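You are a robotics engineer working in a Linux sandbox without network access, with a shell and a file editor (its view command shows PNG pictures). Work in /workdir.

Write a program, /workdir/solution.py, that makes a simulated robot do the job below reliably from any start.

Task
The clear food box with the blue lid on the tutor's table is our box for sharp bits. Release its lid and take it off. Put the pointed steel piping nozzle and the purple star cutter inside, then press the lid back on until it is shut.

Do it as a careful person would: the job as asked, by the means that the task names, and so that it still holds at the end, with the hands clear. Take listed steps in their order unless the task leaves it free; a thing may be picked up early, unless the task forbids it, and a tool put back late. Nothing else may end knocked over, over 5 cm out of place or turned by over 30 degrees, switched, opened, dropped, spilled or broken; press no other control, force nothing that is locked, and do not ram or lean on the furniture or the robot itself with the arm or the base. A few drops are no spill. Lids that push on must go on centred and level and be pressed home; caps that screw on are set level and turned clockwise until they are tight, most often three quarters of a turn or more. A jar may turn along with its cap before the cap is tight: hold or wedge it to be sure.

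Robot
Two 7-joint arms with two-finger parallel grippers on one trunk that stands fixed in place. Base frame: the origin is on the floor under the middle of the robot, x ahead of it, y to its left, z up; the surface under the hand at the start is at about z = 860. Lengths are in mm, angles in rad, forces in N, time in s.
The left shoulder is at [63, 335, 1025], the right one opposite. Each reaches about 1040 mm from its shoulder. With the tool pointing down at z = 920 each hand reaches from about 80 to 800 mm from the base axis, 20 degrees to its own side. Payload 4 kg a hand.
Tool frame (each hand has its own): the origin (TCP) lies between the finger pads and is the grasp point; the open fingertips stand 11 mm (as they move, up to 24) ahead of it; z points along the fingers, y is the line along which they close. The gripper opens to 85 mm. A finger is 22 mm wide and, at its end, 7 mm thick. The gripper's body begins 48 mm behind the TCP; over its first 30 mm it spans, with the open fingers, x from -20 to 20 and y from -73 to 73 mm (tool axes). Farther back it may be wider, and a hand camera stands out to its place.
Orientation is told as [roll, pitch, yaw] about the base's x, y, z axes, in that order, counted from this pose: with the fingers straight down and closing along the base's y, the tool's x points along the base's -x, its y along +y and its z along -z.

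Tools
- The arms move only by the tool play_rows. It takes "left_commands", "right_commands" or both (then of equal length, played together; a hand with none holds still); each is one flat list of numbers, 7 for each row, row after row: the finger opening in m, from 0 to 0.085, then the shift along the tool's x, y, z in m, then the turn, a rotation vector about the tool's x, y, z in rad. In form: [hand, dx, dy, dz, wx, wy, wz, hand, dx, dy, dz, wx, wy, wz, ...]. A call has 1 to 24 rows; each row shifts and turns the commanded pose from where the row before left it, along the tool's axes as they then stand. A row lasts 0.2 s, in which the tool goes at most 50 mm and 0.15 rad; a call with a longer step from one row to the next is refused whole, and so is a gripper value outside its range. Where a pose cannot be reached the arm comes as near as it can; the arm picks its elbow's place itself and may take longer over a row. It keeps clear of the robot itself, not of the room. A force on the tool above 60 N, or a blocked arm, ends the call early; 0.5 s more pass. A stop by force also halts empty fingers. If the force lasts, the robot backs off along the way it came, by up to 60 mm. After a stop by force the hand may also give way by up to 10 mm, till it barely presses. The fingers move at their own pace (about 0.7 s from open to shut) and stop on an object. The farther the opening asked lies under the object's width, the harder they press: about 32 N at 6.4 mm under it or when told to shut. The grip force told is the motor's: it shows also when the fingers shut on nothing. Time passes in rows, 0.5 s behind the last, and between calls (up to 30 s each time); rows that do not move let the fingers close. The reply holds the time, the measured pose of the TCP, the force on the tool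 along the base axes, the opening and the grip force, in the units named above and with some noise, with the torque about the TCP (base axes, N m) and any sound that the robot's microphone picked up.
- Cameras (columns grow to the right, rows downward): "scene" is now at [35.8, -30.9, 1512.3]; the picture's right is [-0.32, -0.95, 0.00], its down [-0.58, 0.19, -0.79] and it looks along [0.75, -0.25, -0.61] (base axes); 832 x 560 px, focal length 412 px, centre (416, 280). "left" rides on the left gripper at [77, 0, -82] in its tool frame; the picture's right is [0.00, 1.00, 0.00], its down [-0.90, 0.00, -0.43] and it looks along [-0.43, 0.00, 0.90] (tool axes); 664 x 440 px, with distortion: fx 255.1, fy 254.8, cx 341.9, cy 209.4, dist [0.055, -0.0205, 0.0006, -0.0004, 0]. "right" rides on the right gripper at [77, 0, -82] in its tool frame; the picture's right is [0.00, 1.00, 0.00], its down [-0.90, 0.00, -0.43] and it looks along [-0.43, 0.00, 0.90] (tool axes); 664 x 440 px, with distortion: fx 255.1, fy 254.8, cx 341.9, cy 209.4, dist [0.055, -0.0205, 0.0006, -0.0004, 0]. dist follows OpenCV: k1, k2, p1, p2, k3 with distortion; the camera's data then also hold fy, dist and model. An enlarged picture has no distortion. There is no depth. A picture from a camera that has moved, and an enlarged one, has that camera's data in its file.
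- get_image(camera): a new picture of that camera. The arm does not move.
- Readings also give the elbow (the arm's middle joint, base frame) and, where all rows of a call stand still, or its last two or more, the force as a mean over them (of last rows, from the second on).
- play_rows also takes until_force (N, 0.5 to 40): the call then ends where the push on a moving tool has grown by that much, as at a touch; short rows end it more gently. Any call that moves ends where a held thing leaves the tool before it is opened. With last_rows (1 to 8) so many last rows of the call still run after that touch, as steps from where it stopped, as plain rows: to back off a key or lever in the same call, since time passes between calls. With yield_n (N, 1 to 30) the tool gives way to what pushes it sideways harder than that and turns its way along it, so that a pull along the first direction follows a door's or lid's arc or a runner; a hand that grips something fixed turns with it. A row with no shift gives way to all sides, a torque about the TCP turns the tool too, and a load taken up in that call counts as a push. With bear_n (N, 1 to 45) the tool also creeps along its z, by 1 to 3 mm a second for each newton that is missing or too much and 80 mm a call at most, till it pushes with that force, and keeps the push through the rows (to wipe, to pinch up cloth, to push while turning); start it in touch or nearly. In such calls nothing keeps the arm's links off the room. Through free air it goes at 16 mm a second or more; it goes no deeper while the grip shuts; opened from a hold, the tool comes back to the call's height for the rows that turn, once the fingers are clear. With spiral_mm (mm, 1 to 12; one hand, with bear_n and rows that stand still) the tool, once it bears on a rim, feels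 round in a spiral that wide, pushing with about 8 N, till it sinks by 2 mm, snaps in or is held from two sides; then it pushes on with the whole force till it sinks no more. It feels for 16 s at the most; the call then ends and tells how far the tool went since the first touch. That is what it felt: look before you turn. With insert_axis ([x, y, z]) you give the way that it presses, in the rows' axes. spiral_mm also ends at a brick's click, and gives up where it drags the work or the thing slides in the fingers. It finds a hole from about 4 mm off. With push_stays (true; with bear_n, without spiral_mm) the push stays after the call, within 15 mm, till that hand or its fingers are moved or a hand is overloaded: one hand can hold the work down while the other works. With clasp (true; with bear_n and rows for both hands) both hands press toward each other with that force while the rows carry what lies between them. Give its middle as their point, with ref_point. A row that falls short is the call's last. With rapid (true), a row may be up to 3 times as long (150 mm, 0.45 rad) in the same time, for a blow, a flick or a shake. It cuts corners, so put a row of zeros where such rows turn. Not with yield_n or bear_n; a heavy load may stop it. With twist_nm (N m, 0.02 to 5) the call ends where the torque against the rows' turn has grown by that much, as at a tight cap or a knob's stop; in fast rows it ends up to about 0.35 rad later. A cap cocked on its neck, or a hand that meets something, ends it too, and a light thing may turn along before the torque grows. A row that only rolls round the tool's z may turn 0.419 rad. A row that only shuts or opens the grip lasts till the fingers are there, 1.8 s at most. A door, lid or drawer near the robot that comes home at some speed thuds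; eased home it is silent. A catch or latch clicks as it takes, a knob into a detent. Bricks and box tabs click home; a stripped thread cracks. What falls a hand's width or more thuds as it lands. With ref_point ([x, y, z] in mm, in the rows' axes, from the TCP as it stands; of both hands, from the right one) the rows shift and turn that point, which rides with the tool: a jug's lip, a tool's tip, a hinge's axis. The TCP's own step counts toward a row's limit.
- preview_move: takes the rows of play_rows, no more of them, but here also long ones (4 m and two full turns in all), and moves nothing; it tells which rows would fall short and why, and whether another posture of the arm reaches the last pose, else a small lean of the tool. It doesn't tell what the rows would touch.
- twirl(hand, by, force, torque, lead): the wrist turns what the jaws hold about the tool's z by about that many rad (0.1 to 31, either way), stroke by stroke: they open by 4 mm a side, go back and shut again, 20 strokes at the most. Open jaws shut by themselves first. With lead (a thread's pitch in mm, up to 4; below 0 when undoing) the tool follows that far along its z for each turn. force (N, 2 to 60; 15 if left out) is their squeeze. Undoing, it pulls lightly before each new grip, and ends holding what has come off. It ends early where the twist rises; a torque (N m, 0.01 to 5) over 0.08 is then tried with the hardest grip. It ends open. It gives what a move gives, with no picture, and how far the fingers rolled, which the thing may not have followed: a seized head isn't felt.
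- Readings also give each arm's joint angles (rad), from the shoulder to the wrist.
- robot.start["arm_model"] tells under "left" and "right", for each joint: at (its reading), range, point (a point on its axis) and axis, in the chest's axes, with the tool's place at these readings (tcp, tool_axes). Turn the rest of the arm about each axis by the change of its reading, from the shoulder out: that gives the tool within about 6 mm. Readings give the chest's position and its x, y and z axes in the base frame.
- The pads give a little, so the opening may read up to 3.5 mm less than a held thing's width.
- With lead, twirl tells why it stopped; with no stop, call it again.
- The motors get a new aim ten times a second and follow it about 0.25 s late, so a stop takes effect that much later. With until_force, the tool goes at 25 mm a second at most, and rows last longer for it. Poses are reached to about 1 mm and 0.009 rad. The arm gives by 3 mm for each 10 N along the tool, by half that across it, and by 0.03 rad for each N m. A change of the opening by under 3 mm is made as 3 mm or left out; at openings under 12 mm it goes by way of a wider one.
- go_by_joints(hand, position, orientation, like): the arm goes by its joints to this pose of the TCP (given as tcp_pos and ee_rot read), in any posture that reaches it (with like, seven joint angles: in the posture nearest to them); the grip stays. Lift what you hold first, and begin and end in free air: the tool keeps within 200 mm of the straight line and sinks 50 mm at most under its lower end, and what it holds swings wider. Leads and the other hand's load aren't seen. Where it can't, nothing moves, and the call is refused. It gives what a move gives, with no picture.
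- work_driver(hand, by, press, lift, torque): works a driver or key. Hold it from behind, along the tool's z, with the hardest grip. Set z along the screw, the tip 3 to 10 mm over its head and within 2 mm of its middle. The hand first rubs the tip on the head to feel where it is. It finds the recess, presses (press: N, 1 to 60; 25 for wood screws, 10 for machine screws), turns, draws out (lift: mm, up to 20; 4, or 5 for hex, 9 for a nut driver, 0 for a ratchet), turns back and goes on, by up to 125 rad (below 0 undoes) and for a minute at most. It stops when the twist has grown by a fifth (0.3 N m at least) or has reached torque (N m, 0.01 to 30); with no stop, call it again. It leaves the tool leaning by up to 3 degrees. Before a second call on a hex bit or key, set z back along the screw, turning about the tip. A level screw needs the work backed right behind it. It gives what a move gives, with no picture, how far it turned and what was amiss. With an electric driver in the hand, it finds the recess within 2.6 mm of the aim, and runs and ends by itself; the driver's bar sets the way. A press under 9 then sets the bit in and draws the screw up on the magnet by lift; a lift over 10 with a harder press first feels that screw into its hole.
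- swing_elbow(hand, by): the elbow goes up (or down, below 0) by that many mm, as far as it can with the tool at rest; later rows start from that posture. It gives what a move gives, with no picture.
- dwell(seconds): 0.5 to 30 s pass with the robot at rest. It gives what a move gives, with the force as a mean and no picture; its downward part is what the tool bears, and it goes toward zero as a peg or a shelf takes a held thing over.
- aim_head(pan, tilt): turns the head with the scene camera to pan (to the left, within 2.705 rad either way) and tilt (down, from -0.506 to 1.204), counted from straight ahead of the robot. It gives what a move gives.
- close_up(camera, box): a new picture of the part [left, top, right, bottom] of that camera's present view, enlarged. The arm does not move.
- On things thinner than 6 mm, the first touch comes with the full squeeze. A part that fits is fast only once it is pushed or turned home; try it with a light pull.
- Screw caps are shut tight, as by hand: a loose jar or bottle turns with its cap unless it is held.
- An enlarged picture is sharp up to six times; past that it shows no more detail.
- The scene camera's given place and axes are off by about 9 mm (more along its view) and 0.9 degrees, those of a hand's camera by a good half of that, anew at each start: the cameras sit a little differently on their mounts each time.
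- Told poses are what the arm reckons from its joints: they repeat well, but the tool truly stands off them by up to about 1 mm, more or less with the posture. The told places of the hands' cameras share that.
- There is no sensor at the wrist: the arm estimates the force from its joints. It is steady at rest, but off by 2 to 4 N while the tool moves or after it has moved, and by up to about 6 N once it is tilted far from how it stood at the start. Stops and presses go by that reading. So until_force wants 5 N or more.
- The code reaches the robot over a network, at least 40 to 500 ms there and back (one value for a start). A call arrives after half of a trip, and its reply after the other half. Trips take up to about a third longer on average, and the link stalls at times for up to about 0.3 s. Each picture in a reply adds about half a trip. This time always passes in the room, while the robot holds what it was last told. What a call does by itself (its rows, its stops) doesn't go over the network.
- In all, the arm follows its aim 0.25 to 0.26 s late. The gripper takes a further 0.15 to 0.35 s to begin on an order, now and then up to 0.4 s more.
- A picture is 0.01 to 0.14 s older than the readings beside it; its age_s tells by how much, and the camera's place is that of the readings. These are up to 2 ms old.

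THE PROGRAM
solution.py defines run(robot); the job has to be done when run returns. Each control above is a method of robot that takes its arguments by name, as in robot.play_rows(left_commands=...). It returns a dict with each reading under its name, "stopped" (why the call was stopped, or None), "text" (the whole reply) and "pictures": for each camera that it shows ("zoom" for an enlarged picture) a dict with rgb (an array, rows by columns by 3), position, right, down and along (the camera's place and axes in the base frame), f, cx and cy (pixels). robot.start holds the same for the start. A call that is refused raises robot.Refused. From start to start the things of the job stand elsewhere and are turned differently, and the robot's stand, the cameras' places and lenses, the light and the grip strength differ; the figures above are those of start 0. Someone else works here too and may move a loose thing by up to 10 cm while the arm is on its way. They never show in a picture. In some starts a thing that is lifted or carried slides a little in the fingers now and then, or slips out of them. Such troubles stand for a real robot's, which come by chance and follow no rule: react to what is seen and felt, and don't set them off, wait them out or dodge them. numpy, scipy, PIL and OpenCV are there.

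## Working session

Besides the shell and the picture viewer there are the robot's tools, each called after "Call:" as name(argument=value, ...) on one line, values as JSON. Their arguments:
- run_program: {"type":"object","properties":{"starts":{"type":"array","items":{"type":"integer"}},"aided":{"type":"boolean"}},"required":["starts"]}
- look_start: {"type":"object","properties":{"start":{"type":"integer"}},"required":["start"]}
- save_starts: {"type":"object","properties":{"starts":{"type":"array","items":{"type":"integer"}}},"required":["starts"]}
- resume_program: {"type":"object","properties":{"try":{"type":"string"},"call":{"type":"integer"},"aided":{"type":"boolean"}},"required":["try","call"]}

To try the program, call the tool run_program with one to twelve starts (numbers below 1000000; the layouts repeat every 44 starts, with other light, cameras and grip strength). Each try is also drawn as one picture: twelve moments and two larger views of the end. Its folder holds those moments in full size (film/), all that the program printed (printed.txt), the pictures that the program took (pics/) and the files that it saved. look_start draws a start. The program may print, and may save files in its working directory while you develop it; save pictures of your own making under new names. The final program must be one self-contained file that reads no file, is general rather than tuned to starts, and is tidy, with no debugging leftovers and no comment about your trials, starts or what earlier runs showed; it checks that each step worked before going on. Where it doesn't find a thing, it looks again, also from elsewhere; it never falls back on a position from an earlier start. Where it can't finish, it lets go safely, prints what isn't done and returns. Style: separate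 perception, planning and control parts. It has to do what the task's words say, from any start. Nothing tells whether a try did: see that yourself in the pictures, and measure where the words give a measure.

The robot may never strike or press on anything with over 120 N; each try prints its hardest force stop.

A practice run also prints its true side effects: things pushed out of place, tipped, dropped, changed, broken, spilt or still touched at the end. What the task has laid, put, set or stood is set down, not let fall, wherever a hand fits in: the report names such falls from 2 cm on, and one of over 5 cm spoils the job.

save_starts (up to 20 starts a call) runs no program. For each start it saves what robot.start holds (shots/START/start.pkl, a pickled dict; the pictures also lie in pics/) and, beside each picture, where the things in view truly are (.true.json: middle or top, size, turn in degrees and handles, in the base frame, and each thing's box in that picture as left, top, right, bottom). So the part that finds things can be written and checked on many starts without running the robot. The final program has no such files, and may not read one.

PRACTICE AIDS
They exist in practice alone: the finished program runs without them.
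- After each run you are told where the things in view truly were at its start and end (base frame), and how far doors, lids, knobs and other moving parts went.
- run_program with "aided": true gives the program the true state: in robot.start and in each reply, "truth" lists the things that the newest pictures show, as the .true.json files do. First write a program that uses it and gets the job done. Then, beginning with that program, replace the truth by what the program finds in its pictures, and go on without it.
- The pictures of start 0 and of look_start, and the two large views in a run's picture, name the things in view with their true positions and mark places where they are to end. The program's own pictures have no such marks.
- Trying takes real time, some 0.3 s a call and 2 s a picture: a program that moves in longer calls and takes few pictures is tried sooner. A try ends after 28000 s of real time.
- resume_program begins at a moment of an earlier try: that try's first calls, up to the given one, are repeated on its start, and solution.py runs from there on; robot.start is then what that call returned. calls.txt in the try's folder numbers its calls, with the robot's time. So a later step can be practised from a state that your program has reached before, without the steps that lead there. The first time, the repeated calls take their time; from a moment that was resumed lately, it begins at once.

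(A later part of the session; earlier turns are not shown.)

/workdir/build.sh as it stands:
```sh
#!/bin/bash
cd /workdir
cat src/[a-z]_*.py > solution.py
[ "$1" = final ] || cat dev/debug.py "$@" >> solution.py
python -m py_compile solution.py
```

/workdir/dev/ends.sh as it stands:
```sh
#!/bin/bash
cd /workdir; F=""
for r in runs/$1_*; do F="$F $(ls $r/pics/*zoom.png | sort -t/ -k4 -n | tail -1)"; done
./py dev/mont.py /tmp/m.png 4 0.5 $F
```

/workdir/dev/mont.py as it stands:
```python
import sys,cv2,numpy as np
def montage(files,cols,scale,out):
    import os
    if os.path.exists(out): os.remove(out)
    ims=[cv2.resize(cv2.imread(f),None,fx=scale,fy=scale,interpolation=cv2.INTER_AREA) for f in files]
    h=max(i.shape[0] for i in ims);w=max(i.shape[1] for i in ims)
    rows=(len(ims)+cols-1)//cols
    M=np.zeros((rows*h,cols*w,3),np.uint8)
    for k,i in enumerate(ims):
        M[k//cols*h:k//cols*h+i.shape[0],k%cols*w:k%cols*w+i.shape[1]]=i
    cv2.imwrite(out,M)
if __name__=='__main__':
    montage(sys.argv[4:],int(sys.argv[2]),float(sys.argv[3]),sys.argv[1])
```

View /tmp/m.png

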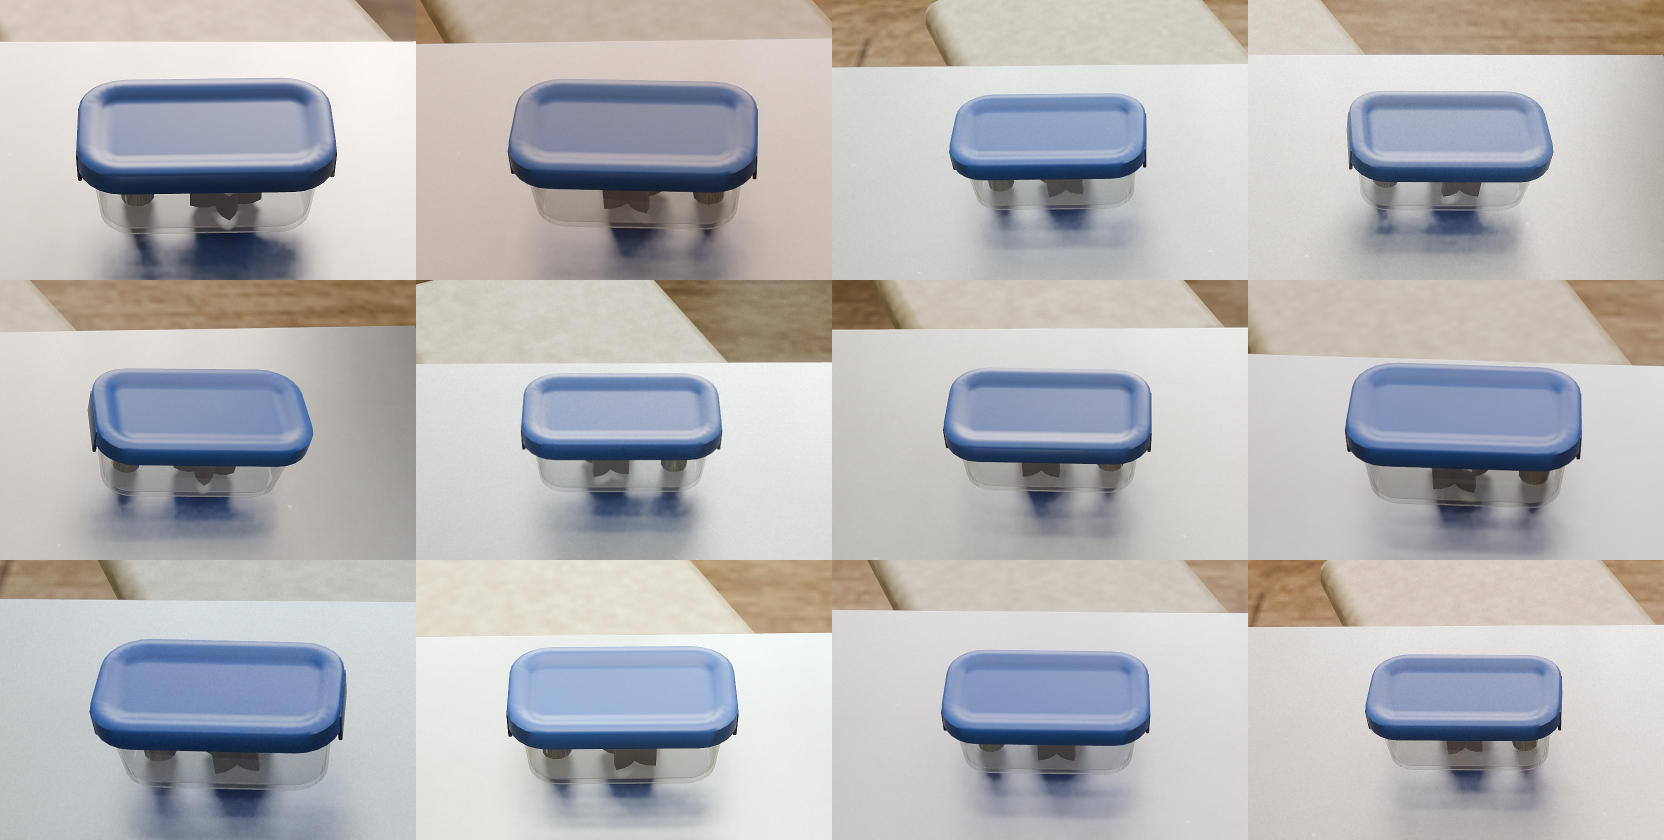

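```bash
cd /workdir && ./build.sh final && cp solution.py final_095.py && wc -l solution.py && grep -nE "open\(|pickle|truth|debug|imwrite|\.save\(|import " solution.py; awk 'length>115' solution.py | wc -l; grep -niE "start [0-9]|trial|earlier run|try [0-9]|TODO|XXX" solution.py; python -m pyflakes solution.py 2>&1 | head; sed -n 1,420p solution.py
```

```text
2309 solution.py
6:import itertools
7:import re
8:from dataclasses import dataclass, replace
9:from functools import partial
11:import cv2
12:import numpy as np
13:from scipy.optimize import least_squares
14:from scipy.spatial.transform import Rotation
0
python3.13: No module named pyflakes
"""Open the clear food box, put the piping nozzle and the star cutter in, and shut it again.

Lengths are in mm, angles in rad, and poses are 4 x 4 matrices in the base frame. The parts are:
geometry, perception, planning, control, and the job that ties them together.
"""
import itertools
import re
from dataclasses import dataclass, replace
from functools import partial

import cv2
import numpy as np
from scipy.optimize import least_squares
from scipy.spatial.transform import Rotation

# =====================================================================================
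# Geometry
# =====================================================================================

HANDS = ('left', 'right')
SHARP_BITS = ('nozzle', 'star')
TABLE_Z = 860.0
UP = np.array([0.0, 0.0, 1.0])
FINGERS_DOWN = np.diag([-1.0, 1.0, -1.0])


class Trouble(Exception):
    """A step could not be done."""


def other_hand(hand):
    return HANDS[1 - HANDS.index(hand)]


def pose(position=(0, 0, 0), axes=None):
    T = np.eye(4)
    T[:3, 3] = position
    if axes is not None:
        T[:3, :3] = axes
    return T


def turn(x=0.0, y=0.0, z=0.0):
    """The pose that only turns, by this rotation vector."""
    return pose(axes=Rotation.from_rotvec([x, y, z]).as_matrix())


def shift(x=0.0, y=0.0, z=0.0):
    return pose((x, y, z))


def nudge(step):
    """The pose of a shift and a rotation vector, given as six numbers."""
    return shift(*step[:3]) @ turn(*step[3:])


def step_of(T):
    return np.r_[T[:3, 3], Rotation.from_matrix(T[:3, :3]).as_rotvec()]


def inverse(T):
    return pose(-T[:3, :3].T @ T[:3, 3], T[:3, :3].T)


def apply(T, points):
    return points @ T[:3, :3].T + T[:3, 3]


def upright(x, y, z, yaw=0.0):
    return shift(x, y, z) @ turn(z=yaw)


def yaw_of(T):
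    return np.arctan2(T[1, 0], T[0, 0])


def tilt_of(T):
    return np.arccos(np.clip(T[2, 2], -1, 1))


def apart(A, B):
    """Distance and angle between two poses."""
    step = step_of(inverse(A) @ B)
    return np.linalg.norm(step[:3]), np.linalg.norm(step[3:])


def levelled(T, z):
    """The level pose at the same place, z over the table."""
    return upright(*T[:2, 3], TABLE_Z + z, yaw_of(T))


def turned_like(T, other, symmetry):
    """Of the poses in which a symmetric thing looks the same, the one nearest to another pose."""
    pitch = 2 * np.pi / symmetry
    return T @ turn(z=np.round(yaw_of(inverse(T) @ other) / pitch) * pitch)


def aim(heading, dip, roll=0.0):
    """Tool axes with the fingers pointing along a heading, dip under the horizontal.

    At roll 0 the fingers close horizontally and the camera rides on top.
    """
    along = np.array([np.cos(heading) * np.cos(dip), np.sin(heading) * np.cos(dip), -np.sin(dip)])
    closing = np.array([np.sin(heading), -np.cos(heading), 0.0])
    return pose(axes=np.column_stack([np.cross(closing, along), closing, along])) @ turn(z=roll)


def rounded_outline(half_length, half_width, radius, z, segments=6):
    """The corners of a rounded rectangle whose length lies along x."""
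    points = []
    for quarter, (sx, sy) in enumerate([(1, 1), (-1, 1), (-1, -1), (1, -1)]):
        for angle in (quarter + np.linspace(0, 1, segments + 1)) * np.pi / 2:
            points.append([sx * (half_length - radius) + radius * np.cos(angle),
                           sy * (half_width - radius) + radius * np.sin(angle), z])
    return np.array(points)


def rounded_distance(points, half_length, half_width, radius):
    """Signed distance in the plane from a rounded rectangle."""
    x = np.abs(points[..., 0]) - (half_length - radius)
    y = np.abs(points[..., 1]) - (half_width - radius)
    return np.hypot(np.maximum(x, 0), np.maximum(y, 0)) + np.minimum(np.maximum(x, y), 0) - radius


def cuboid(xs, ys, zs):
    return np.array(list(itertools.product(xs, ys, zs)), float)


def filled(xs, ys, zs, spacing):
    return cuboid(*(np.linspace(low, high, int(np.ceil((high - low) / spacing)) + 1)
                    for low, high in (xs, ys, zs)))


def stations(starts, ends, count):
    """Evenly spread poses from each start to each end, both included."""
    share = np.linspace(0, 1, count + 1)[:, None]
    turns = Rotation.from_matrix(starts[:, :3, :3].swapaxes(1, 2) @ ends[:, :3, :3]).as_rotvec()
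    turned = Rotation.from_rotvec((turns[:, None] * share).reshape(-1, 3)).as_matrix()
    poses = np.repeat(starts[:, None], count + 1, 1)
    poses[..., :3, :3] = poses[..., :3, :3] @ turned.reshape(len(starts), -1, 3, 3)
    poses[..., :3, 3] += (ends - starts)[:, None, :3, 3] * share
    return poses


def raised(poses, by):
    poses = np.array(poses)
    poses[..., 2, 3] += by
    return poses


def lying_cone(rings):
    """A part of the nozzle on its side, from its rings: each a way along the axis and a radius."""
    axis = shift(-13, 0, 11.5) @ turn(y=np.pi / 2 + 0.22)
    return apply(axis, np.vstack([rounded_outline(r, r, r, along, 3) for along, r in rings]))


def star_petals():
    spokes = np.arange(-3, 4)
    radius = (STAR_RADIUS - 0.9) * (1 - np.abs(spokes) / 6)
    angle = spokes * np.pi / 15
    flat = np.vstack([[0, 0], np.column_stack([radius * np.cos(angle), radius * np.sin(angle)])])
    petal = np.array([[x, y, z] for x, y in flat for z in (0, STAR_HEIGHT)])
    return [apply(turn(z=k * STAR_PITCH), petal) for k in range(5)]


# The things. Each has its origin under its middle; the lid's lies at its skirt's lower edge.
# A shape is a list of convex parts, each given by its corners.
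TABLE_HALF = np.array([300.0, 500.0])
RIM_Z, BOX_FLOOR_Z = 61.0, 4.0
LID_SHUT_Z, LID_RESTING_Z, LID_PARKED_Z = 51.0, 53.0, 10.0
LID_HALF_WIDTH, LID_DISH_Z = 49.0, 13.0
STAR_RADIUS, STAR_HEIGHT, STAR_PITCH = 27.2, 20.0, 2 * np.pi / 5
ICING_Z, LYING_ICING_X, LYING_ICING_Z = 24.5, 15.0, 6.0
FLANGE, FLANGE_WIDTH, FLANGE_Z = (81.0, 45.0, 25.6), 6.5, 59.5

LID_SHAPE = [np.vstack([rounded_outline(84.8, 48.75, 29.4, z) for z in (0, 15.4)])]
LID_FLAPS = [cuboid([side * 83.3, side * 86.3], [-25, 25], [-LID_PARKED_Z, 10]) for side in (1, -1)]
STAR_SHAPE = star_petals()
ON_TWO_TIPS = pose((0, -STAR_HEIGHT / 2, 22), [[0, 1, 0], [0, 0, 1], [1, 0, 0]])
TIPPED_STAR_SHAPE = [apply(ON_TWO_TIPS, petal) for petal in STAR_SHAPE]
LYING_STEEL = [lying_cone([(0, 12), (9, 11.3), (20, 8.8)])]
LYING_ICING = [lying_cone([(21, 9.5), (40, 3)])]
CAKE_SHAPE = [np.vstack([rounded_outline(r, r, r, z) for z in (0, top)])
              for r, top in [(122, 12), (100, 185), (68, 262)]]


@dataclass
class Scene:
    """What is known of the table: the poses of the things, None while one is not found.

    tipped names the nozzle if it lies on its side, and the star if it stands on two of its tips.
    boxed names the sharp bits that are in the box.
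    """
    table: np.ndarray = None
    box: np.ndarray = None
    lid: np.ndarray = None
    nozzle: np.ndarray = None
    star: np.ndarray = None
    cookie: np.ndarray = None
    cake: np.ndarray = None
    tipped: frozenset = frozenset()
    boxed: frozenset = frozenset()

    def place_box(self, T):
        """Note that the box stands under a pose; the bits in it have gone along."""
        last = T if self.box is None else self.box
        self.box = turned_like(levelled(T, 0), last, 2)
        for bit in self.boxed:
            setattr(self, bit, self.box @ inverse(last) @ getattr(self, bit))

    def slide(self, name, way):
        """Shift the lid or the box, with all that goes along."""
        for thing in moving_with(self, name):
            setattr(self, thing, shift(*way) @ getattr(self, thing))


def over_box(scene, T, margin=0.0):
    """Whether a thing's origin lies within the box's opening, seen from above."""
    return rounded_distance(apply(inverse(scene.box), T[:3, 3]), 75, 39, 20) < margin


def lid_is_parked(scene):
    return scene.lid[2, 3] < TABLE_Z + LID_PARKED_Z + 20 and tilt_of(scene.lid) < 0.14


def lid_leans(scene):
    """Whether the lid stands on the table and leans against the box."""
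    return tilt_of(scene.lid) > 0.14 and over_box(scene, scene.lid, 60) and not over_box(scene, scene.lid)


def over_lid(scene, T, margin=0.0):
    """Whether a thing's origin lies within the outline of the lid, which is off the box."""
    outside = rounded_distance(apply(inverse(scene.lid), T[:3, 3]), 85, 49, 29)
    return outside < margin and not over_box(scene, scene.lid)


def lid_covers(scene, name):
    """Whether the lid has come to lie on the table where a sharp bit was last seen."""
    bit = getattr(scene, name) if name in SHARP_BITS else None
    return bit is not None and bit[2, 3] < TABLE_Z + LID_PARKED_Z and over_lid(scene, bit, 10)


def moving_with(scene, name):
    """The things that go along when the lid or the box slides over the table."""
    if name == 'lid':
        return ['lid']
    known = [thing for thing in ('box', 'lid', *SHARP_BITS) if getattr(scene, thing) is not None]
    return [thing for thing in known if over_box(scene, getattr(scene, thing))]


def lid_is_seated(lid):
    """Whether the lid's skirt is down over the rim all round."""
    return tilt_of(lid) < 0.045 and abs(lid[2, 3] - TABLE_Z - LID_SHUT_Z) < 3.5


def lid_is_aloft(lid):
    """Whether the lid lies so high and so flat that only the box can be under it."""
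    return tilt_of(lid) < 0.2 and lid[2, 3] > TABLE_Z + LID_SHUT_Z - 10


def held_up(lid, meant):
    """By how much a corner of the lid stands higher than it is meant to."""
    corners = cuboid([-75, 75], [-46, 46], [0])
    return (apply(lid, corners) - apply(meant, corners))[:, 2].max()


# =====================================================================================
# Perception
# =====================================================================================

class View:
    """A picture without distortion or colour cast, and the pose of its camera."""

    def __init__(self, camera, picture, mount, table, likely_cast=(1, 1, 1)):
        self.camera = camera
        self.f = float(picture['f'])
        self.centre = np.array([picture['cx'], picture['cy']]) - 0.5
        self.rgb = np.asarray(picture['rgb'], np.float32)
        if picture.get('dist') is not None:
            ideal = np.array([[self.f, 0, self.centre[0]], [0, self.f, self.centre[1]], [0, 0, 1]])
            lens = ideal.copy()
            lens[1, 1] = picture.get('fy', self.f)
            maps = cv2.initUndistortRectifyMap(lens, np.array(picture['dist'], float), None, ideal,
                                               self.rgb.shape[1::-1], cv2.CV_32FC1)
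            self.rgb = cv2.remap(self.rgb, *maps, cv2.INTER_LINEAR, borderMode=cv2.BORDER_REPLICATE)
        self.size = np.array(self.rgb.shape[1::-1])
        axes = np.column_stack([picture['right'], picture['down'], picture['along']])
        self.told = pose(picture['position'], Rotation.from_matrix(axes).as_matrix())
        self.pose = self.told @ mount
        self.cast = self.colour_cast(table, np.float32(likely_cast))
        self.rgb = np.minimum(self.rgb / self.cast, 255 / self.cast.max())  # Glare stays white.
        logs = np.log(cv2.GaussianBlur(self.rgb, (0, 0), 0.7) + 15)
        self.red = logs[..., 0] - logs[..., 1]
        self.blue = logs[..., 2] - logs[..., 1]

    def colour_cast(self, table, likely):
        """The tint of the grey table top."""
        grid = cuboid(np.linspace(-0.7, 0.9, 70) * TABLE_HALF[0],
                      np.linspace(-0.8, 0.8, 120) * TABLE_HALF[1], [0])
        colours = self.sample(self.rgb, apply(table, grid)[None])[0] + 1
        tints = colours / colours[:, 1:2]
        grey = (colours[:, 1] > 70) & (colours.max(1) < 250) & (np.abs(np.log(tints / likely)).max(1) < 0.17)
        return np.median(tints[grey], 0) if grey.sum() > 20 else likely

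    def pixels(self, in_camera):
        return self.centre + self.f * in_camera[..., :2] / np.maximum(in_camera[..., 2:], 1.0)

    def project(self, points):
        return self.pixels(apply(inverse(self.pose), points))

    def shows(self, points):
        pixels = self.project(points)
        return ((pixels >= 0) & (pixels < self.size - 1)).all(-1)

    def ray(self, pixel):
        direction = self.pose[:3, :3] @ np.r_[(pixel - self.centre) / self.f, 1]
        return self.pose[:3, 3], direction / np.linalg.norm(direction)

    def sample(self, image, points):
        pixels = self.project(points).astype(np.float32)
        return cv2.remap(image, pixels[..., 0], pixels[..., 1], cv2.INTER_LINEAR)

    def mask(self, shape, T):
        """Where a shape at this pose lies in the picture."""
        mask = np.zeros(self.rgb.shape[:2], np.float32)
        for part in shape:
            part = apply(inverse(self.pose) @ T, part)
            if (part[:, 2] > 20).any():
                pixels = np.clip(self.pixels(part[part[:, 2] > 20]), -1e4, 1e4)
                cv2.fillConvexPoly(mask, cv2.convexHull(pixels.round().astype(np.int32)), 1.0)
        return mask


def ramp(values, low, high):
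    return np.clip((values - low) / (high - low), 0, 1).astype(np.float32)


def lid_colour(view):
    return ramp(view.blue - view.red, 0.05, 0.14) * ramp(view.red, 0.0, -0.03)


def star_colour(view):
    return (ramp(view.blue, 0.05, 0.18) * ramp(view.red, -0.02, 0.04)
            * ramp(view.blue - view.red, -0.03, 0.04))


def icing_colour(view):
    return (ramp(view.red, 0.04, 0.15) * ramp(view.blue, -0.04, 0.02)
            * ramp(view.red - view.blue, 0.0, 0.06) * ramp(view.rgb[..., 0], 40, 70))


def tan_colour(view):
    return ramp(view.red - view.blue, 0.04, 0.12) * ramp(view.blue, -0.005, -0.035)


def dark_colour(view):
    return ramp(view.rgb.max(-1), 120, 70)


def centroid(image):
    moments = cv2.moments(image)
    return np.array([moments['m10'], moments['m01']]) / max(moments['m00'], 1e-6)


def plane_grid(half, step):
    xs, ys = (np.arange(-int(h / step), int(h / step) + 1) * step for h in half)
    return np.stack([*np.meshgrid(xs, ys, indexing='ij'), np.zeros((len(xs), len(ys)))], -1)


def patch_scores(view, colour, table, z, outline, bands, step, yaw=0.0, strictness=1.0):
    """For each place on the table, how well a colour fills an outline at height z and ends there.

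    bands are two ranges of distance from the outline: the one to be filled and the one to be free.
    strictness is how much the second counts against the first.
    """
    grid = plane_grid(TABLE_HALF + 100, step)
    chart = view.sample(colour, apply(table @ shift(z=z), grid))
    cells = plane_grid([np.hypot(*outline[:2]) + bands[1][1]] * 2, step)
    distance = rounded_distance(apply(turn(z=-yaw), cells), *outline)
    inside, outside = ((distance >= low) & (distance <= high) for low, high in bands)
    kernel = (inside / inside.sum() - strictness * outside / outside.sum()).astype(np.float32)
    on_table = rounded_distance(grid, *TABLE_HALF, 0) < 25 - 0.8 * outline[1]
    return on_table * cv2.filter2D(chart, -1, kernel, borderType=cv2.BORDER_CONSTANT)


def peaks(scores, table, step, least, count=1):
    """The best few places that score at least so much, as poses on the table."""
    grid = plane_grid(TABLE_HALF + 100, step)
    places = []
    while len(places) < count and scores.max() >= least:
        top = grid[scores >= scores.max() - 1e-3]
        place = top[len(top) // 2]
        places.append(table @ shift(*place))
        scores = np.where(np.linalg.norm(grid - place, axis=-1) < 50, 0, scores)
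    return places


def find_table(view, guess):
    """The table top, from where it ends against the wooden floor."""
    step = 5.0
    grid = plane_grid(TABLE_HALF + 350, step)
    cells = plane_grid(TABLE_HALF + 60, step)
    distance = rounded_distance(cells, *TABLE_HALF, 0)
    free_edges = cells[..., 0] > 100 - TABLE_HALF[0]
    kernel = (np.sign(distance) * (np.abs(distance) < 50) * free_edges).astype(np.float32)
    floor = ramp(view.red - view.blue, 0.12, 0.3)
    found = []
    for yaw in np.radians(np.arange(-20, 20.1, 0.5)):
        frame = guess @ turn(z=yaw)
        scores = cv2.filter2D(view.sample(floor, apply(frame, grid)), -1, kernel,
                              borderType=cv2.BORDER_CONSTANT) / (kernel > 0).sum()
        found.append((scores.max(), frame @ shift(*grid.reshape(-1, 3)[scores.argmax()])))
    score, table = max(found, key=lambda entry: entry[0])
    return table if score > 0.25 else None


def find_cake(view, table):
    """The cake, by its black board and the bluish tier on it."""
    board = patch_scores(view, dark_colour(view), table, 12, (122,) * 3, [(-18, -3), (6, 22)], 3.0)
    bluish = ramp(view.blue - view.red, 0.03, 0.1)
```

Call:
run_program(starts=[8000,8001,8002,8003,8004,8005,8006,8007,8008,8009,8010,8011])

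```text
start 8000: the program ran to its end; ended at 352 s after 202 calls; force stops 0; side effects: none; picture: runs/095_start8000/film.png
truly, at the start (base frame, mm): food box middle [762.0, 30.0, 890.0], turned 90.0 degrees; used piping nozzle middle [493.0, 332.0, 881.0], turned -79.0 degrees; star cookie cutter middle [594.0, -349.0, 870.0], turned -73.0 degrees; right tutor socket switch middle [272.0, 127.0, 931.0], turned to -7.0 degrees (shut -7.0, open 7.0); left tutor socket switch middle [272.0, 83.0, 931.0], turned to -7.0 degrees (shut -7.0, open 7.0); plain cookie middle [542.0, -120.0, 864.0], turned 90.0 degrees; two-tier marbled cake middle [525.0, 485.0, 991.0], turned 90.0 degrees
truly, at the end (base frame, mm): food box middle [777.0, 35.0, 890.0], turned 88.0 degrees; used piping nozzle middle [775.0, 82.0, 885.0], turned -162.0 degrees; star cookie cutter middle [778.0, 16.0, 874.0], turned -30.0 degrees; two-tier marbled cake middle [525.0, 485.0, 991.0], turned 90.0 degrees
truly, parts that move: right tutor socket switch turns from -7 (shut) to 7 (open) degrees: -7 at the start, -7 to -7 on the way, -7 at the end; left tutor socket switch turns from -7 (shut) to 7 (open) degrees: -7 at the start, -7 to -7 on the way, -7 at the end; tutor mixer head turns from 0 (shut) to 45 (open) degrees: -0 at the start, -0 to -0 on the way, -0 at the end
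Done: both sharp bits are in the shut box.

start 8001: the program ran to its end; ended at 363 s after 221 calls; force stops 0; side effects: none; picture: runs/095_start8001/film.png
truly, at the start (base frame, mm): food box middle [630.0, 26.0, 890.0], turned 90.0 degrees; used piping nozzle middle [778.0, 82.0, 881.0], turned -145.0 degrees; star cookie cutter middle [786.0, -131.0, 870.0], turned -47.0 degrees; plain cookie middle [410.0, -124.0, 864.0], turned 90.0 degrees; right tutor socket switch middle [272.0, 77.0, 931.0], turned to -7.0 degrees (shut -7.0, open 7.0); left tutor socket switch middle [272.0, 33.0, 931.0], turned to -7.0 degrees (shut -7.0, open 7.0); two-tier marbled cake middle [525.0, 435.0, 991.0], turned 90.0 degrees; lid middle [630.0, 26.0, 919.0], turned 90.0 degrees
truly, at the end (base frame, mm): food box middle [639.0, 31.0, 890.0], turned 89.0 degrees; used piping nozzle middle [640.0, -18.0, 885.0], turned 148.0 degrees; star cookie cutter middle [639.0, 37.0, 874.0], turned -79.0 degrees; two-tier marbled cake middle [525.0, 435.0, 991.0], turned 90.0 degrees
truly, parts that move: right tutor socket switch turns from -7 (shut) to 7 (open) degrees: -7 at the start, -7 to -7 on the way, -7 at the end; left tutor socket switch turns from -7 (shut) to 7 (open) degrees: -7 at the start, -7 to -7 on the way, -7 at the end
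Trouble: the left hand lost what it held.
Done: both sharp bits are in the shut box.

start 8002: the program ran to its end; ended at 333 s after 187 calls; force stops 0; side effects: none; picture: runs/095_start8002/film.png
truly, at the start (base frame, mm): food box middle [663.0, -20.0, 890.0], turned 90.0 degrees; used piping nozzle middle [469.0, 159.0, 881.0], turned 126.0 degrees; star cookie cutter middle [667.0, -347.0, 870.0], turned 68.0 degrees; right tutor socket switch middle [272.0, 77.0, 931.0], turned to -7.0 degrees (shut -7.0, open 7.0); left tutor socket switch middle [272.0, 33.0, 931.0], turned to -7.0 degrees (shut -7.0, open 7.0); plain cookie middle [443.0, -170.0, 864.0], turned 90.0 degrees; lid middle [663.0, -20.0, 919.0], turned 90.0 degrees; two-tier marbled cake middle [525.0, 435.0, 991.0], turned 90.0 degrees
truly, at the end (base frame, mm): food box middle [672.0, -14.0, 890.0], turned 89.0 degrees; used piping nozzle middle [671.0, 37.0, 885.0], turned 116.0 degrees; star cookie cutter middle [667.0, -20.0, 874.0], turned 71.0 degrees; two-tier marbled cake middle [525.0, 435.0, 991.0], turned 90.0 degrees
truly, parts that move: right tutor socket switch turns from -7 (shut) to 7 (open) degrees: -7 at the start, -7 to -7 on the way, -7 at the end; left tutor socket switch turns from -7 (shut) to 7 (open) degrees: -7 at the start, -7 to -7 on the way, -7 at the end
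Done: both sharp bits are in the shut box.

start 8003: the program ran to its end; ended at 359 s after 195 calls; force stops 0; side effects: none; picture: runs/095_start8003/film.png
truly, at the start (base frame, mm): food box middle [630.0, -165.0, 890.0], turned 90.0 degrees; used piping nozzle middle [689.0, -51.0, 881.0], turned -5.0 degrees; star cookie cutter middle [464.0, -431.0, 870.0], turned -97.0 degrees; right tutor socket switch middle [272.0, 27.0, 931.0], turned to -7.0 degrees (shut -7.0, open 7.0); left tutor socket switch middle [272.0, -17.0, 931.0], turned to -7.0 degrees (shut -7.0, open 7.0); plain cookie middle [410.0, -315.0, 864.0], turned 90.0 degrees; lid middle [630.0, -165.0, 919.0], turned 90.0 degrees
truly, at the end (base frame, mm): food box middle [641.0, -162.0, 890.0], turned 89.0 degrees; used piping nozzle middle [642.0, -111.0, 885.0], turned 22.0 degrees; star cookie cutter middle [642.0, -182.0, 874.0], turned -109.0 degrees; two-tier marbled cake middle [525.0, 385.0, 991.0], turned 90.0 degrees; plain cookie middle [410.0, -315.0, 864.0], turned 90.0 degrees
truly, parts that move: right tutor socket switch turns from -7 (shut) to 7 (open) degrees: -7 at the start, -7 to -7 on the way, -7 at the end; left tutor socket switch turns from -7 (shut) to 7 (open) degrees: -7 at the start, -7 to -7 on the way, -7 at the end
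Done: both sharp bits are in the shut box.

start 8004: the program ran to its end; ended at 362 s after 200 calls; force stops 0; side effects: none; picture: runs/095_start8004/film.png
truly, at the start (base frame, mm): food box middle [630.0, -80.0, 890.0], turned 90.0 degrees; used piping nozzle middle [474.0, 152.0, 881.0], turned -77.0 degrees; star cookie cutter middle [688.0, -291.0, 870.0], turned -109.0 degrees; right tutor socket switch middle [272.0, 77.0, 931.0], turned to -7.0 degrees (shut -7.0, open 7.0); left tutor socket switch middle [272.0, 33.0, 931.0], turned to -7.0 degrees (shut -7.0, open 7.0); plain cookie middle [410.0, -230.0, 864.0], turned 90.0 degrees; two-tier marbled cake middle [525.0, 435.0, 991.0], turned 90.0 degrees; lid middle [630.0, -80.0, 919.0], turned 90.0 degrees
truly, at the end (base frame, mm): food box middle [638.0, -73.0, 890.0], turned 88.0 degrees; used piping nozzle middle [637.0, -22.0, 885.0], turned -78.0 degrees; star cookie cutter middle [639.0, -88.0, 874.0], turned -99.0 degrees; two-tier marbled cake middle [525.0, 435.0, 991.0], turned 90.0 degrees
truly, parts that move: right tutor socket switch turns from -7 (shut) to 7 (open) degrees: -7 at the start, -7 to -7 on the way, -7 at the end; left tutor socket switch turns from -7 (shut) to 7 (open) degrees: -7 at the start, -7 to -7 on the way, -7 at the end
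Done: both sharp bits are in the shut box.

start 8005: the program ran to its end; ended at 393 s after 246 calls; force stops 0; side effects: none; picture: runs/095_start8005/film.png
truly, at the start (base frame, mm): food box middle [680.0, 88.0, 890.0], turned 90.0 degrees; used piping nozzle middle [590.0, 110.0, 881.0], turned 73.0 degrees; star cookie cutter middle [844.0, -110.0, 870.0], turned 69.0 degrees; plain cookie middle [460.0, -62.0, 864.0], turned 90.0 degrees; right tutor socket switch middle [322.0, 127.0, 931.0], turned to -7.0 degrees (shut -7.0, open 7.0); left tutor socket switch middle [322.0, 83.0, 931.0], turned to -7.0 degrees (shut -7.0, open 7.0); lid middle [680.0, 88.0, 919.0], turned 90.0 degrees
truly, at the end (base frame, mm): food box middle [696.0, 96.0, 890.0], turned 91.0 degrees; used piping nozzle middle [696.0, 45.0, 885.0], turned 61.0 degrees; star cookie cutter middle [703.0, 107.0, 874.0], turned 68.0 degrees; two-tier marbled cake middle [575.0, 485.0, 991.0], turned 90.0 degrees
truly, parts that move: right tutor socket switch turns from -7 (shut) to 7 (open) degrees: -7 at the start, -7 to -7 on the way, -7 at the end; left tutor socket switch turns from -7 (shut) to 7 (open) degrees: -7 at the start, -7 to -7 on the way, -7 at the end
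Trouble: no hand has a free route.
Done: both sharp bits are in the shut box.

start 8006: the program ran to its end; ended at 350 s after 197 calls; force stops 0; side effects: none; picture: runs/095_start8006/film.png
truly, at the start (base frame, mm): food box middle [717.0, -20.0, 890.0], turned 90.0 degrees; used piping nozzle middle [454.0, 154.0, 881.0], turned -158.0 degrees; star cookie cutter middle [601.0, -185.0, 870.0], turned -138.0 degrees; right tutor socket switch middle [272.0, 77.0, 931.0], turned to -7.0 degrees (shut -7.0, open 7.0); left tutor socket switch middle [272.0, 33.0, 931.0], turned to -7.0 degrees (shut -7.0, open 7.0); plain cookie middle [497.0, -170.0, 864.0], turned 90.0 degrees; two-tier marbled cake middle [525.0, 435.0, 991.0], turned 90.0 degrees; lid middle [717.0, -20.0, 919.0], turned 90.0 degrees
truly, at the end (base frame, mm): food box middle [733.0, -13.0, 890.0], turned 89.0 degrees; used piping nozzle middle [727.0, -61.0, 885.0], turned -159.0 degrees; star cookie cutter middle [731.0, -7.0, 874.0], turned -151.0 degrees; two-tier marbled cake middle [525.0, 435.0, 991.0], turned 90.0 degrees
truly, parts that move: right tutor socket switch turns from -7 (shut) to 7 (open) degrees: -7 at the start, -7 to -7 on the way, -7 at the end; left tutor socket switch turns from -7 (shut) to 7 (open) degrees: -7 at the start, -7 to -7 on the way, -7 at the end
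Done: both sharp bits are in the shut box.

start 8007: the program ran to its end; ended at 381 s after 212 calls; force stops 0; side effects: none; picture: runs/095_start8007/film.png
truly, at the start (base frame, mm): food box middle [818.0, -70.0, 890.0], turned 90.0 degrees; used piping nozzle middle [790.0, 92.0, 881.0], turned 83.0 degrees; star cookie cutter middle [821.0, -268.0, 870.0], turned -132.0 degrees; right tutor socket switch middle [322.0, 27.0, 931.0], turned to -7.0 degrees (shut -7.0, open 7.0); left tutor socket switch middle [322.0, -17.0, 931.0], turned to -7.0 degrees (shut -7.0, open 7.0); plain cookie middle [598.0, -220.0, 864.0], turned 90.0 degrees; two-tier marbled cake middle [575.0, 385.0, 991.0], turned 90.0 degrees
truly, at the end (base frame, mm): food box middle [781.0, -62.0, 890.0], turned 88.0 degrees; used piping nozzle middle [796.0, -32.0, 885.0], turned 83.0 degrees; star cookie cutter middle [781.0, -81.0, 874.0], turned -102.0 degrees; two-tier marbled cake middle [575.0, 385.0, 991.0], turned 90.0 degrees
truly, parts that move: right tutor socket switch turns from -7 (shut) to 7 (open) degrees: -7 at the start, -7 to -7 on the way, -7 at the end; left tutor socket switch turns from -7 (shut) to 7 (open) degrees: -7 at the start, -7 to -7 on the way, -7 at the end
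Done: both sharp bits are in the shut box.

start 8008: the program ran to its end; ended at 488 s after 277 calls; force stops 0; side effects: none; picture: runs/095_start8008/film.png
truly, at the start (base frame, mm): food box middle [680.0, -15.0, 890.0], turned 90.0 degrees; used piping nozzle middle [594.0, 120.0, 881.0], turned 166.0 degrees; star cookie cutter middle [697.0, -158.0, 870.0], turned -133.0 degrees; right tutor socket switch middle [322.0, 27.0, 931.0], turned to -7.0 degrees (shut -7.0, open 7.0); left tutor socket switch middle [322.0, -17.0, 931.0], turned to -7.0 degrees (shut -7.0, open 7.0); plain cookie middle [460.0, -165.0, 864.0], turned 90.0 degrees; two-tier marbled cake middle [575.0, 385.0, 991.0], turned 90.0 degrees; lid middle [680.0, -15.0, 919.0], turned 90.0 degrees
truly, at the end (base frame, mm): food box middle [692.0, -10.0, 890.0], turned 89.0 degrees; used piping nozzle middle [694.0, 41.0, 885.0], turned -179.0 degrees; star cookie cutter middle [690.0, -19.0, 874.0], turned -145.0 degrees; two-tier marbled cake middle [575.0, 385.0, 991.0], turned 90.0 degrees
truly, parts that move: right tutor socket switch turns from -7 (shut) to 7 (open) degrees: -7 at the start, -7 to -7 on the way, -7 at the end; left tutor socket switch turns from -7 (shut) to 7 (open) degrees: -7 at the start, -7 to -7 on the way, -7 at the end
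Trouble: the lid has slid in the fingers.
Done: both sharp bits are in the shut box.

start 8009: the program ran to its end; ended at 484 s after 267 calls; force stops 0; side effects: none; picture: runs/095_start8009/film.png
truly, at the start (base frame, mm): food box middle [680.0, 37.0, 890.0], turned 90.0 degrees; used piping nozzle middle [814.0, 152.0, 881.0], turned -56.0 degrees; star cookie cutter middle [599.0, -276.0, 870.0], turned 150.0 degrees; right tutor socket switch middle [322.0, 77.0, 931.0], turned to -7.0 degrees (shut -7.0, open 7.0); left tutor socket switch middle [322.0, 33.0, 931.0], turned to -7.0 degrees (shut -7.0, open 7.0); plain cookie middle [460.0, -113.0, 864.0], turned 90.0 degrees; lid middle [680.0, 37.0, 919.0], turned 90.0 degrees; two-tier marbled cake middle [575.0, 435.0, 991.0], turned 90.0 degrees
truly, at the end (base frame, mm): food box middle [685.0, 51.0, 890.0], turned 89.0 degrees; used piping nozzle middle [684.0, 12.0, 871.0], turned -161.0 degrees; star cookie cutter middle [685.0, 71.0, 874.0], turned 177.0 degrees; two-tier marbled cake middle [575.0, 435.0, 991.0], turned 90.0 degrees
truly, parts that move: right tutor socket switch turns from -7 (shut) to 7 (open) degrees: -7 at the start, -7 to -7 on the way, -7 at the end; left tutor socket switch turns from -7 (shut) to 7 (open) degrees: -7 at the start, -7 to -7 on the way, -7 at the end
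Trouble: the left hand lost what it held.
Trouble: the left hand lost what it held.
Done: both sharp bits are in the shut box.

start 8010: the program ran to its end; ended at 337 s after 200 calls; force stops 0; side effects: none; picture: runs/095_start8010/film.png
truly, at the start (base frame, mm): food box middle [680.0, 108.0, 890.0], turned 90.0 degrees; used piping nozzle middle [580.0, 285.0, 881.0], turned 30.0 degrees; star cookie cutter middle [633.0, -285.0, 870.0], turned -44.0 degrees; right tutor socket switch middle [322.0, 127.0, 931.0], turned to -7.0 degrees (shut -7.0, open 7.0); left tutor socket switch middle [322.0, 83.0, 931.0], turned to -7.0 degrees (shut -7.0, open 7.0); plain cookie middle [460.0, -42.0, 864.0], turned 90.0 degrees; lid middle [680.0, 108.0, 919.0], turned 90.0 degrees; two-tier marbled cake middle [575.0, 485.0, 991.0], turned 90.0 degrees
truly, at the end (base frame, mm): food box middle [690.0, 114.0, 890.0], turned 89.0 degrees; used piping nozzle middle [691.0, 165.0, 885.0], turned 19.0 degrees; star cookie cutter middle [689.0, 106.0, 874.0], turned -58.0 degrees; two-tier marbled cake middle [575.0, 485.0, 991.0], turned 90.0 degrees
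truly, parts that move: right tutor socket switch turns from -7 (shut) to 7 (open) degrees: -7 at the start, -7 to -7 on the way, -7 at the end; left tutor socket switch turns from -7 (shut) to 7 (open) degrees: -7 at the start, -7 to -7 on the way, -7 at the end
Done: both sharp bits are in the shut box.

start 8011: the program ran to its end; ended at 325 s after 202 calls; force stops 0; side effects: none; picture: runs/095_start8011/film.png
truly, at the start (base frame, mm): food box middle [630.0, -152.0, 890.0], turned 90.0 degrees; used piping nozzle middle [665.0, 157.0, 881.0], turned 55.0 degrees; star cookie cutter middle [427.0, -219.0, 870.0], turned -2.0 degrees; left tutor socket switch middle [272.0, 83.0, 931.0], turned to -7.0 degrees (shut -7.0, open 7.0); right tutor socket switch middle [272.0, 127.0, 931.0], turned to -7.0 degrees (shut -7.0, open 7.0); plain cookie middle [410.0, -302.0, 864.0], turned 90.0 degrees; lid middle [630.0, -152.0, 919.0], turned 90.0 degrees; two-tier marbled cake middle [525.0, 485.0, 991.0], turned 90.0 degrees
truly, at the end (base frame, mm): food box middle [640.0, -147.0, 890.0], turned 90.0 degrees; used piping nozzle middle [640.0, -96.0, 885.0], turned 98.0 degrees; star cookie cutter middle [646.0, -167.0, 874.0], turned -72.0 degrees; two-tier marbled cake middle [525.0, 485.0, 991.0], turned 90.0 degrees
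truly, parts that move: left tutor socket switch turns from -7 (shut) to 7 (open) degrees: -7 at the start, -7 to -7 on the way, -7 at the end; right tutor socket switch turns from -7 (shut) to 7 (open) degrees: -7 at the start, -7 to -7 on the way, -7 at the end
Done: both sharp bits are in the shut box.
```

```bash
cd /workdir && dev/ends.sh 095 && ls runs/095_start8009 && for r in runs/095_*; do echo "$r: $(cat $r/printed.txt | tr '\n' ' ') | clicks: $(grep -ci click $r/calls.txt) thuds: $(grep -ci thud $r/calls.txt)"; done; head -20 runs/095_start8009/calls.txt; grep -n -i "click" solution.py
```

```text
calls.txt
film
film.png
pics
printed.txt
solution.py
runs/095_start8000: Done: both sharp bits are in the shut box.  | clicks: 0 thuds: 0
runs/095_start8001: Trouble: the left hand lost what it held. Done: both sharp bits are in the shut box.  | clicks: 0 thuds: 0
runs/095_start8002: Done: both sharp bits are in the shut box.  | clicks: 0 thuds: 0
runs/095_start8003: Done: both sharp bits are in the shut box.  | clicks: 0 thuds: 0
runs/095_start8004: Done: both sharp bits are in the shut box.  | clicks: 0 thuds: 0
runs/095_start8005: Trouble: no hand has a free route. Done: both sharp bits are in the shut box.  | clicks: 0 thuds: 0
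runs/095_start8006: Done: both sharp bits are in the shut box.  | clicks: 0 thuds: 0
runs/095_start8007: Done: both sharp bits are in the shut box.  | clicks: 0 thuds: 0
runs/095_start8008: Trouble: the lid has slid in the fingers. Done: both sharp bits are in the shut box.  | clicks: 0 thuds: 0
runs/095_start8009: Trouble: the left hand lost what it held. Trouble: the left hand lost what it held. Done: both sharp bits are in the shut box.  | clicks: 0 thuds: 0
runs/095_start8010: Done: both sharp bits are in the shut box.  | clicks: 0 thuds: 0
runs/095_start8011: Done: both sharp bits are in the shut box.  | clicks: 0 thuds: 0
1 4.5 s go_by_joints
2 9.1 s go_by_joints
3 17.2 s go_by_joints
4 18.6 s aim_head
5 18.8 s get_image
6 19.9 s get_image
7 20.7 s close_up
8 23.9 s go_by_joints
9 26.9 s go_by_joints
10 27.9 s play_rows
11 28.1 s get_image
12 28.8 s close_up
13 33.4 s play_rows
14 33.6 s get_image
15 34.3 s close_up
16 35.7 s play_rows
17 35.8 s get_image
18 36.6 s close_up
19 41.2 s play_rows
20 41.4 s get_image
```

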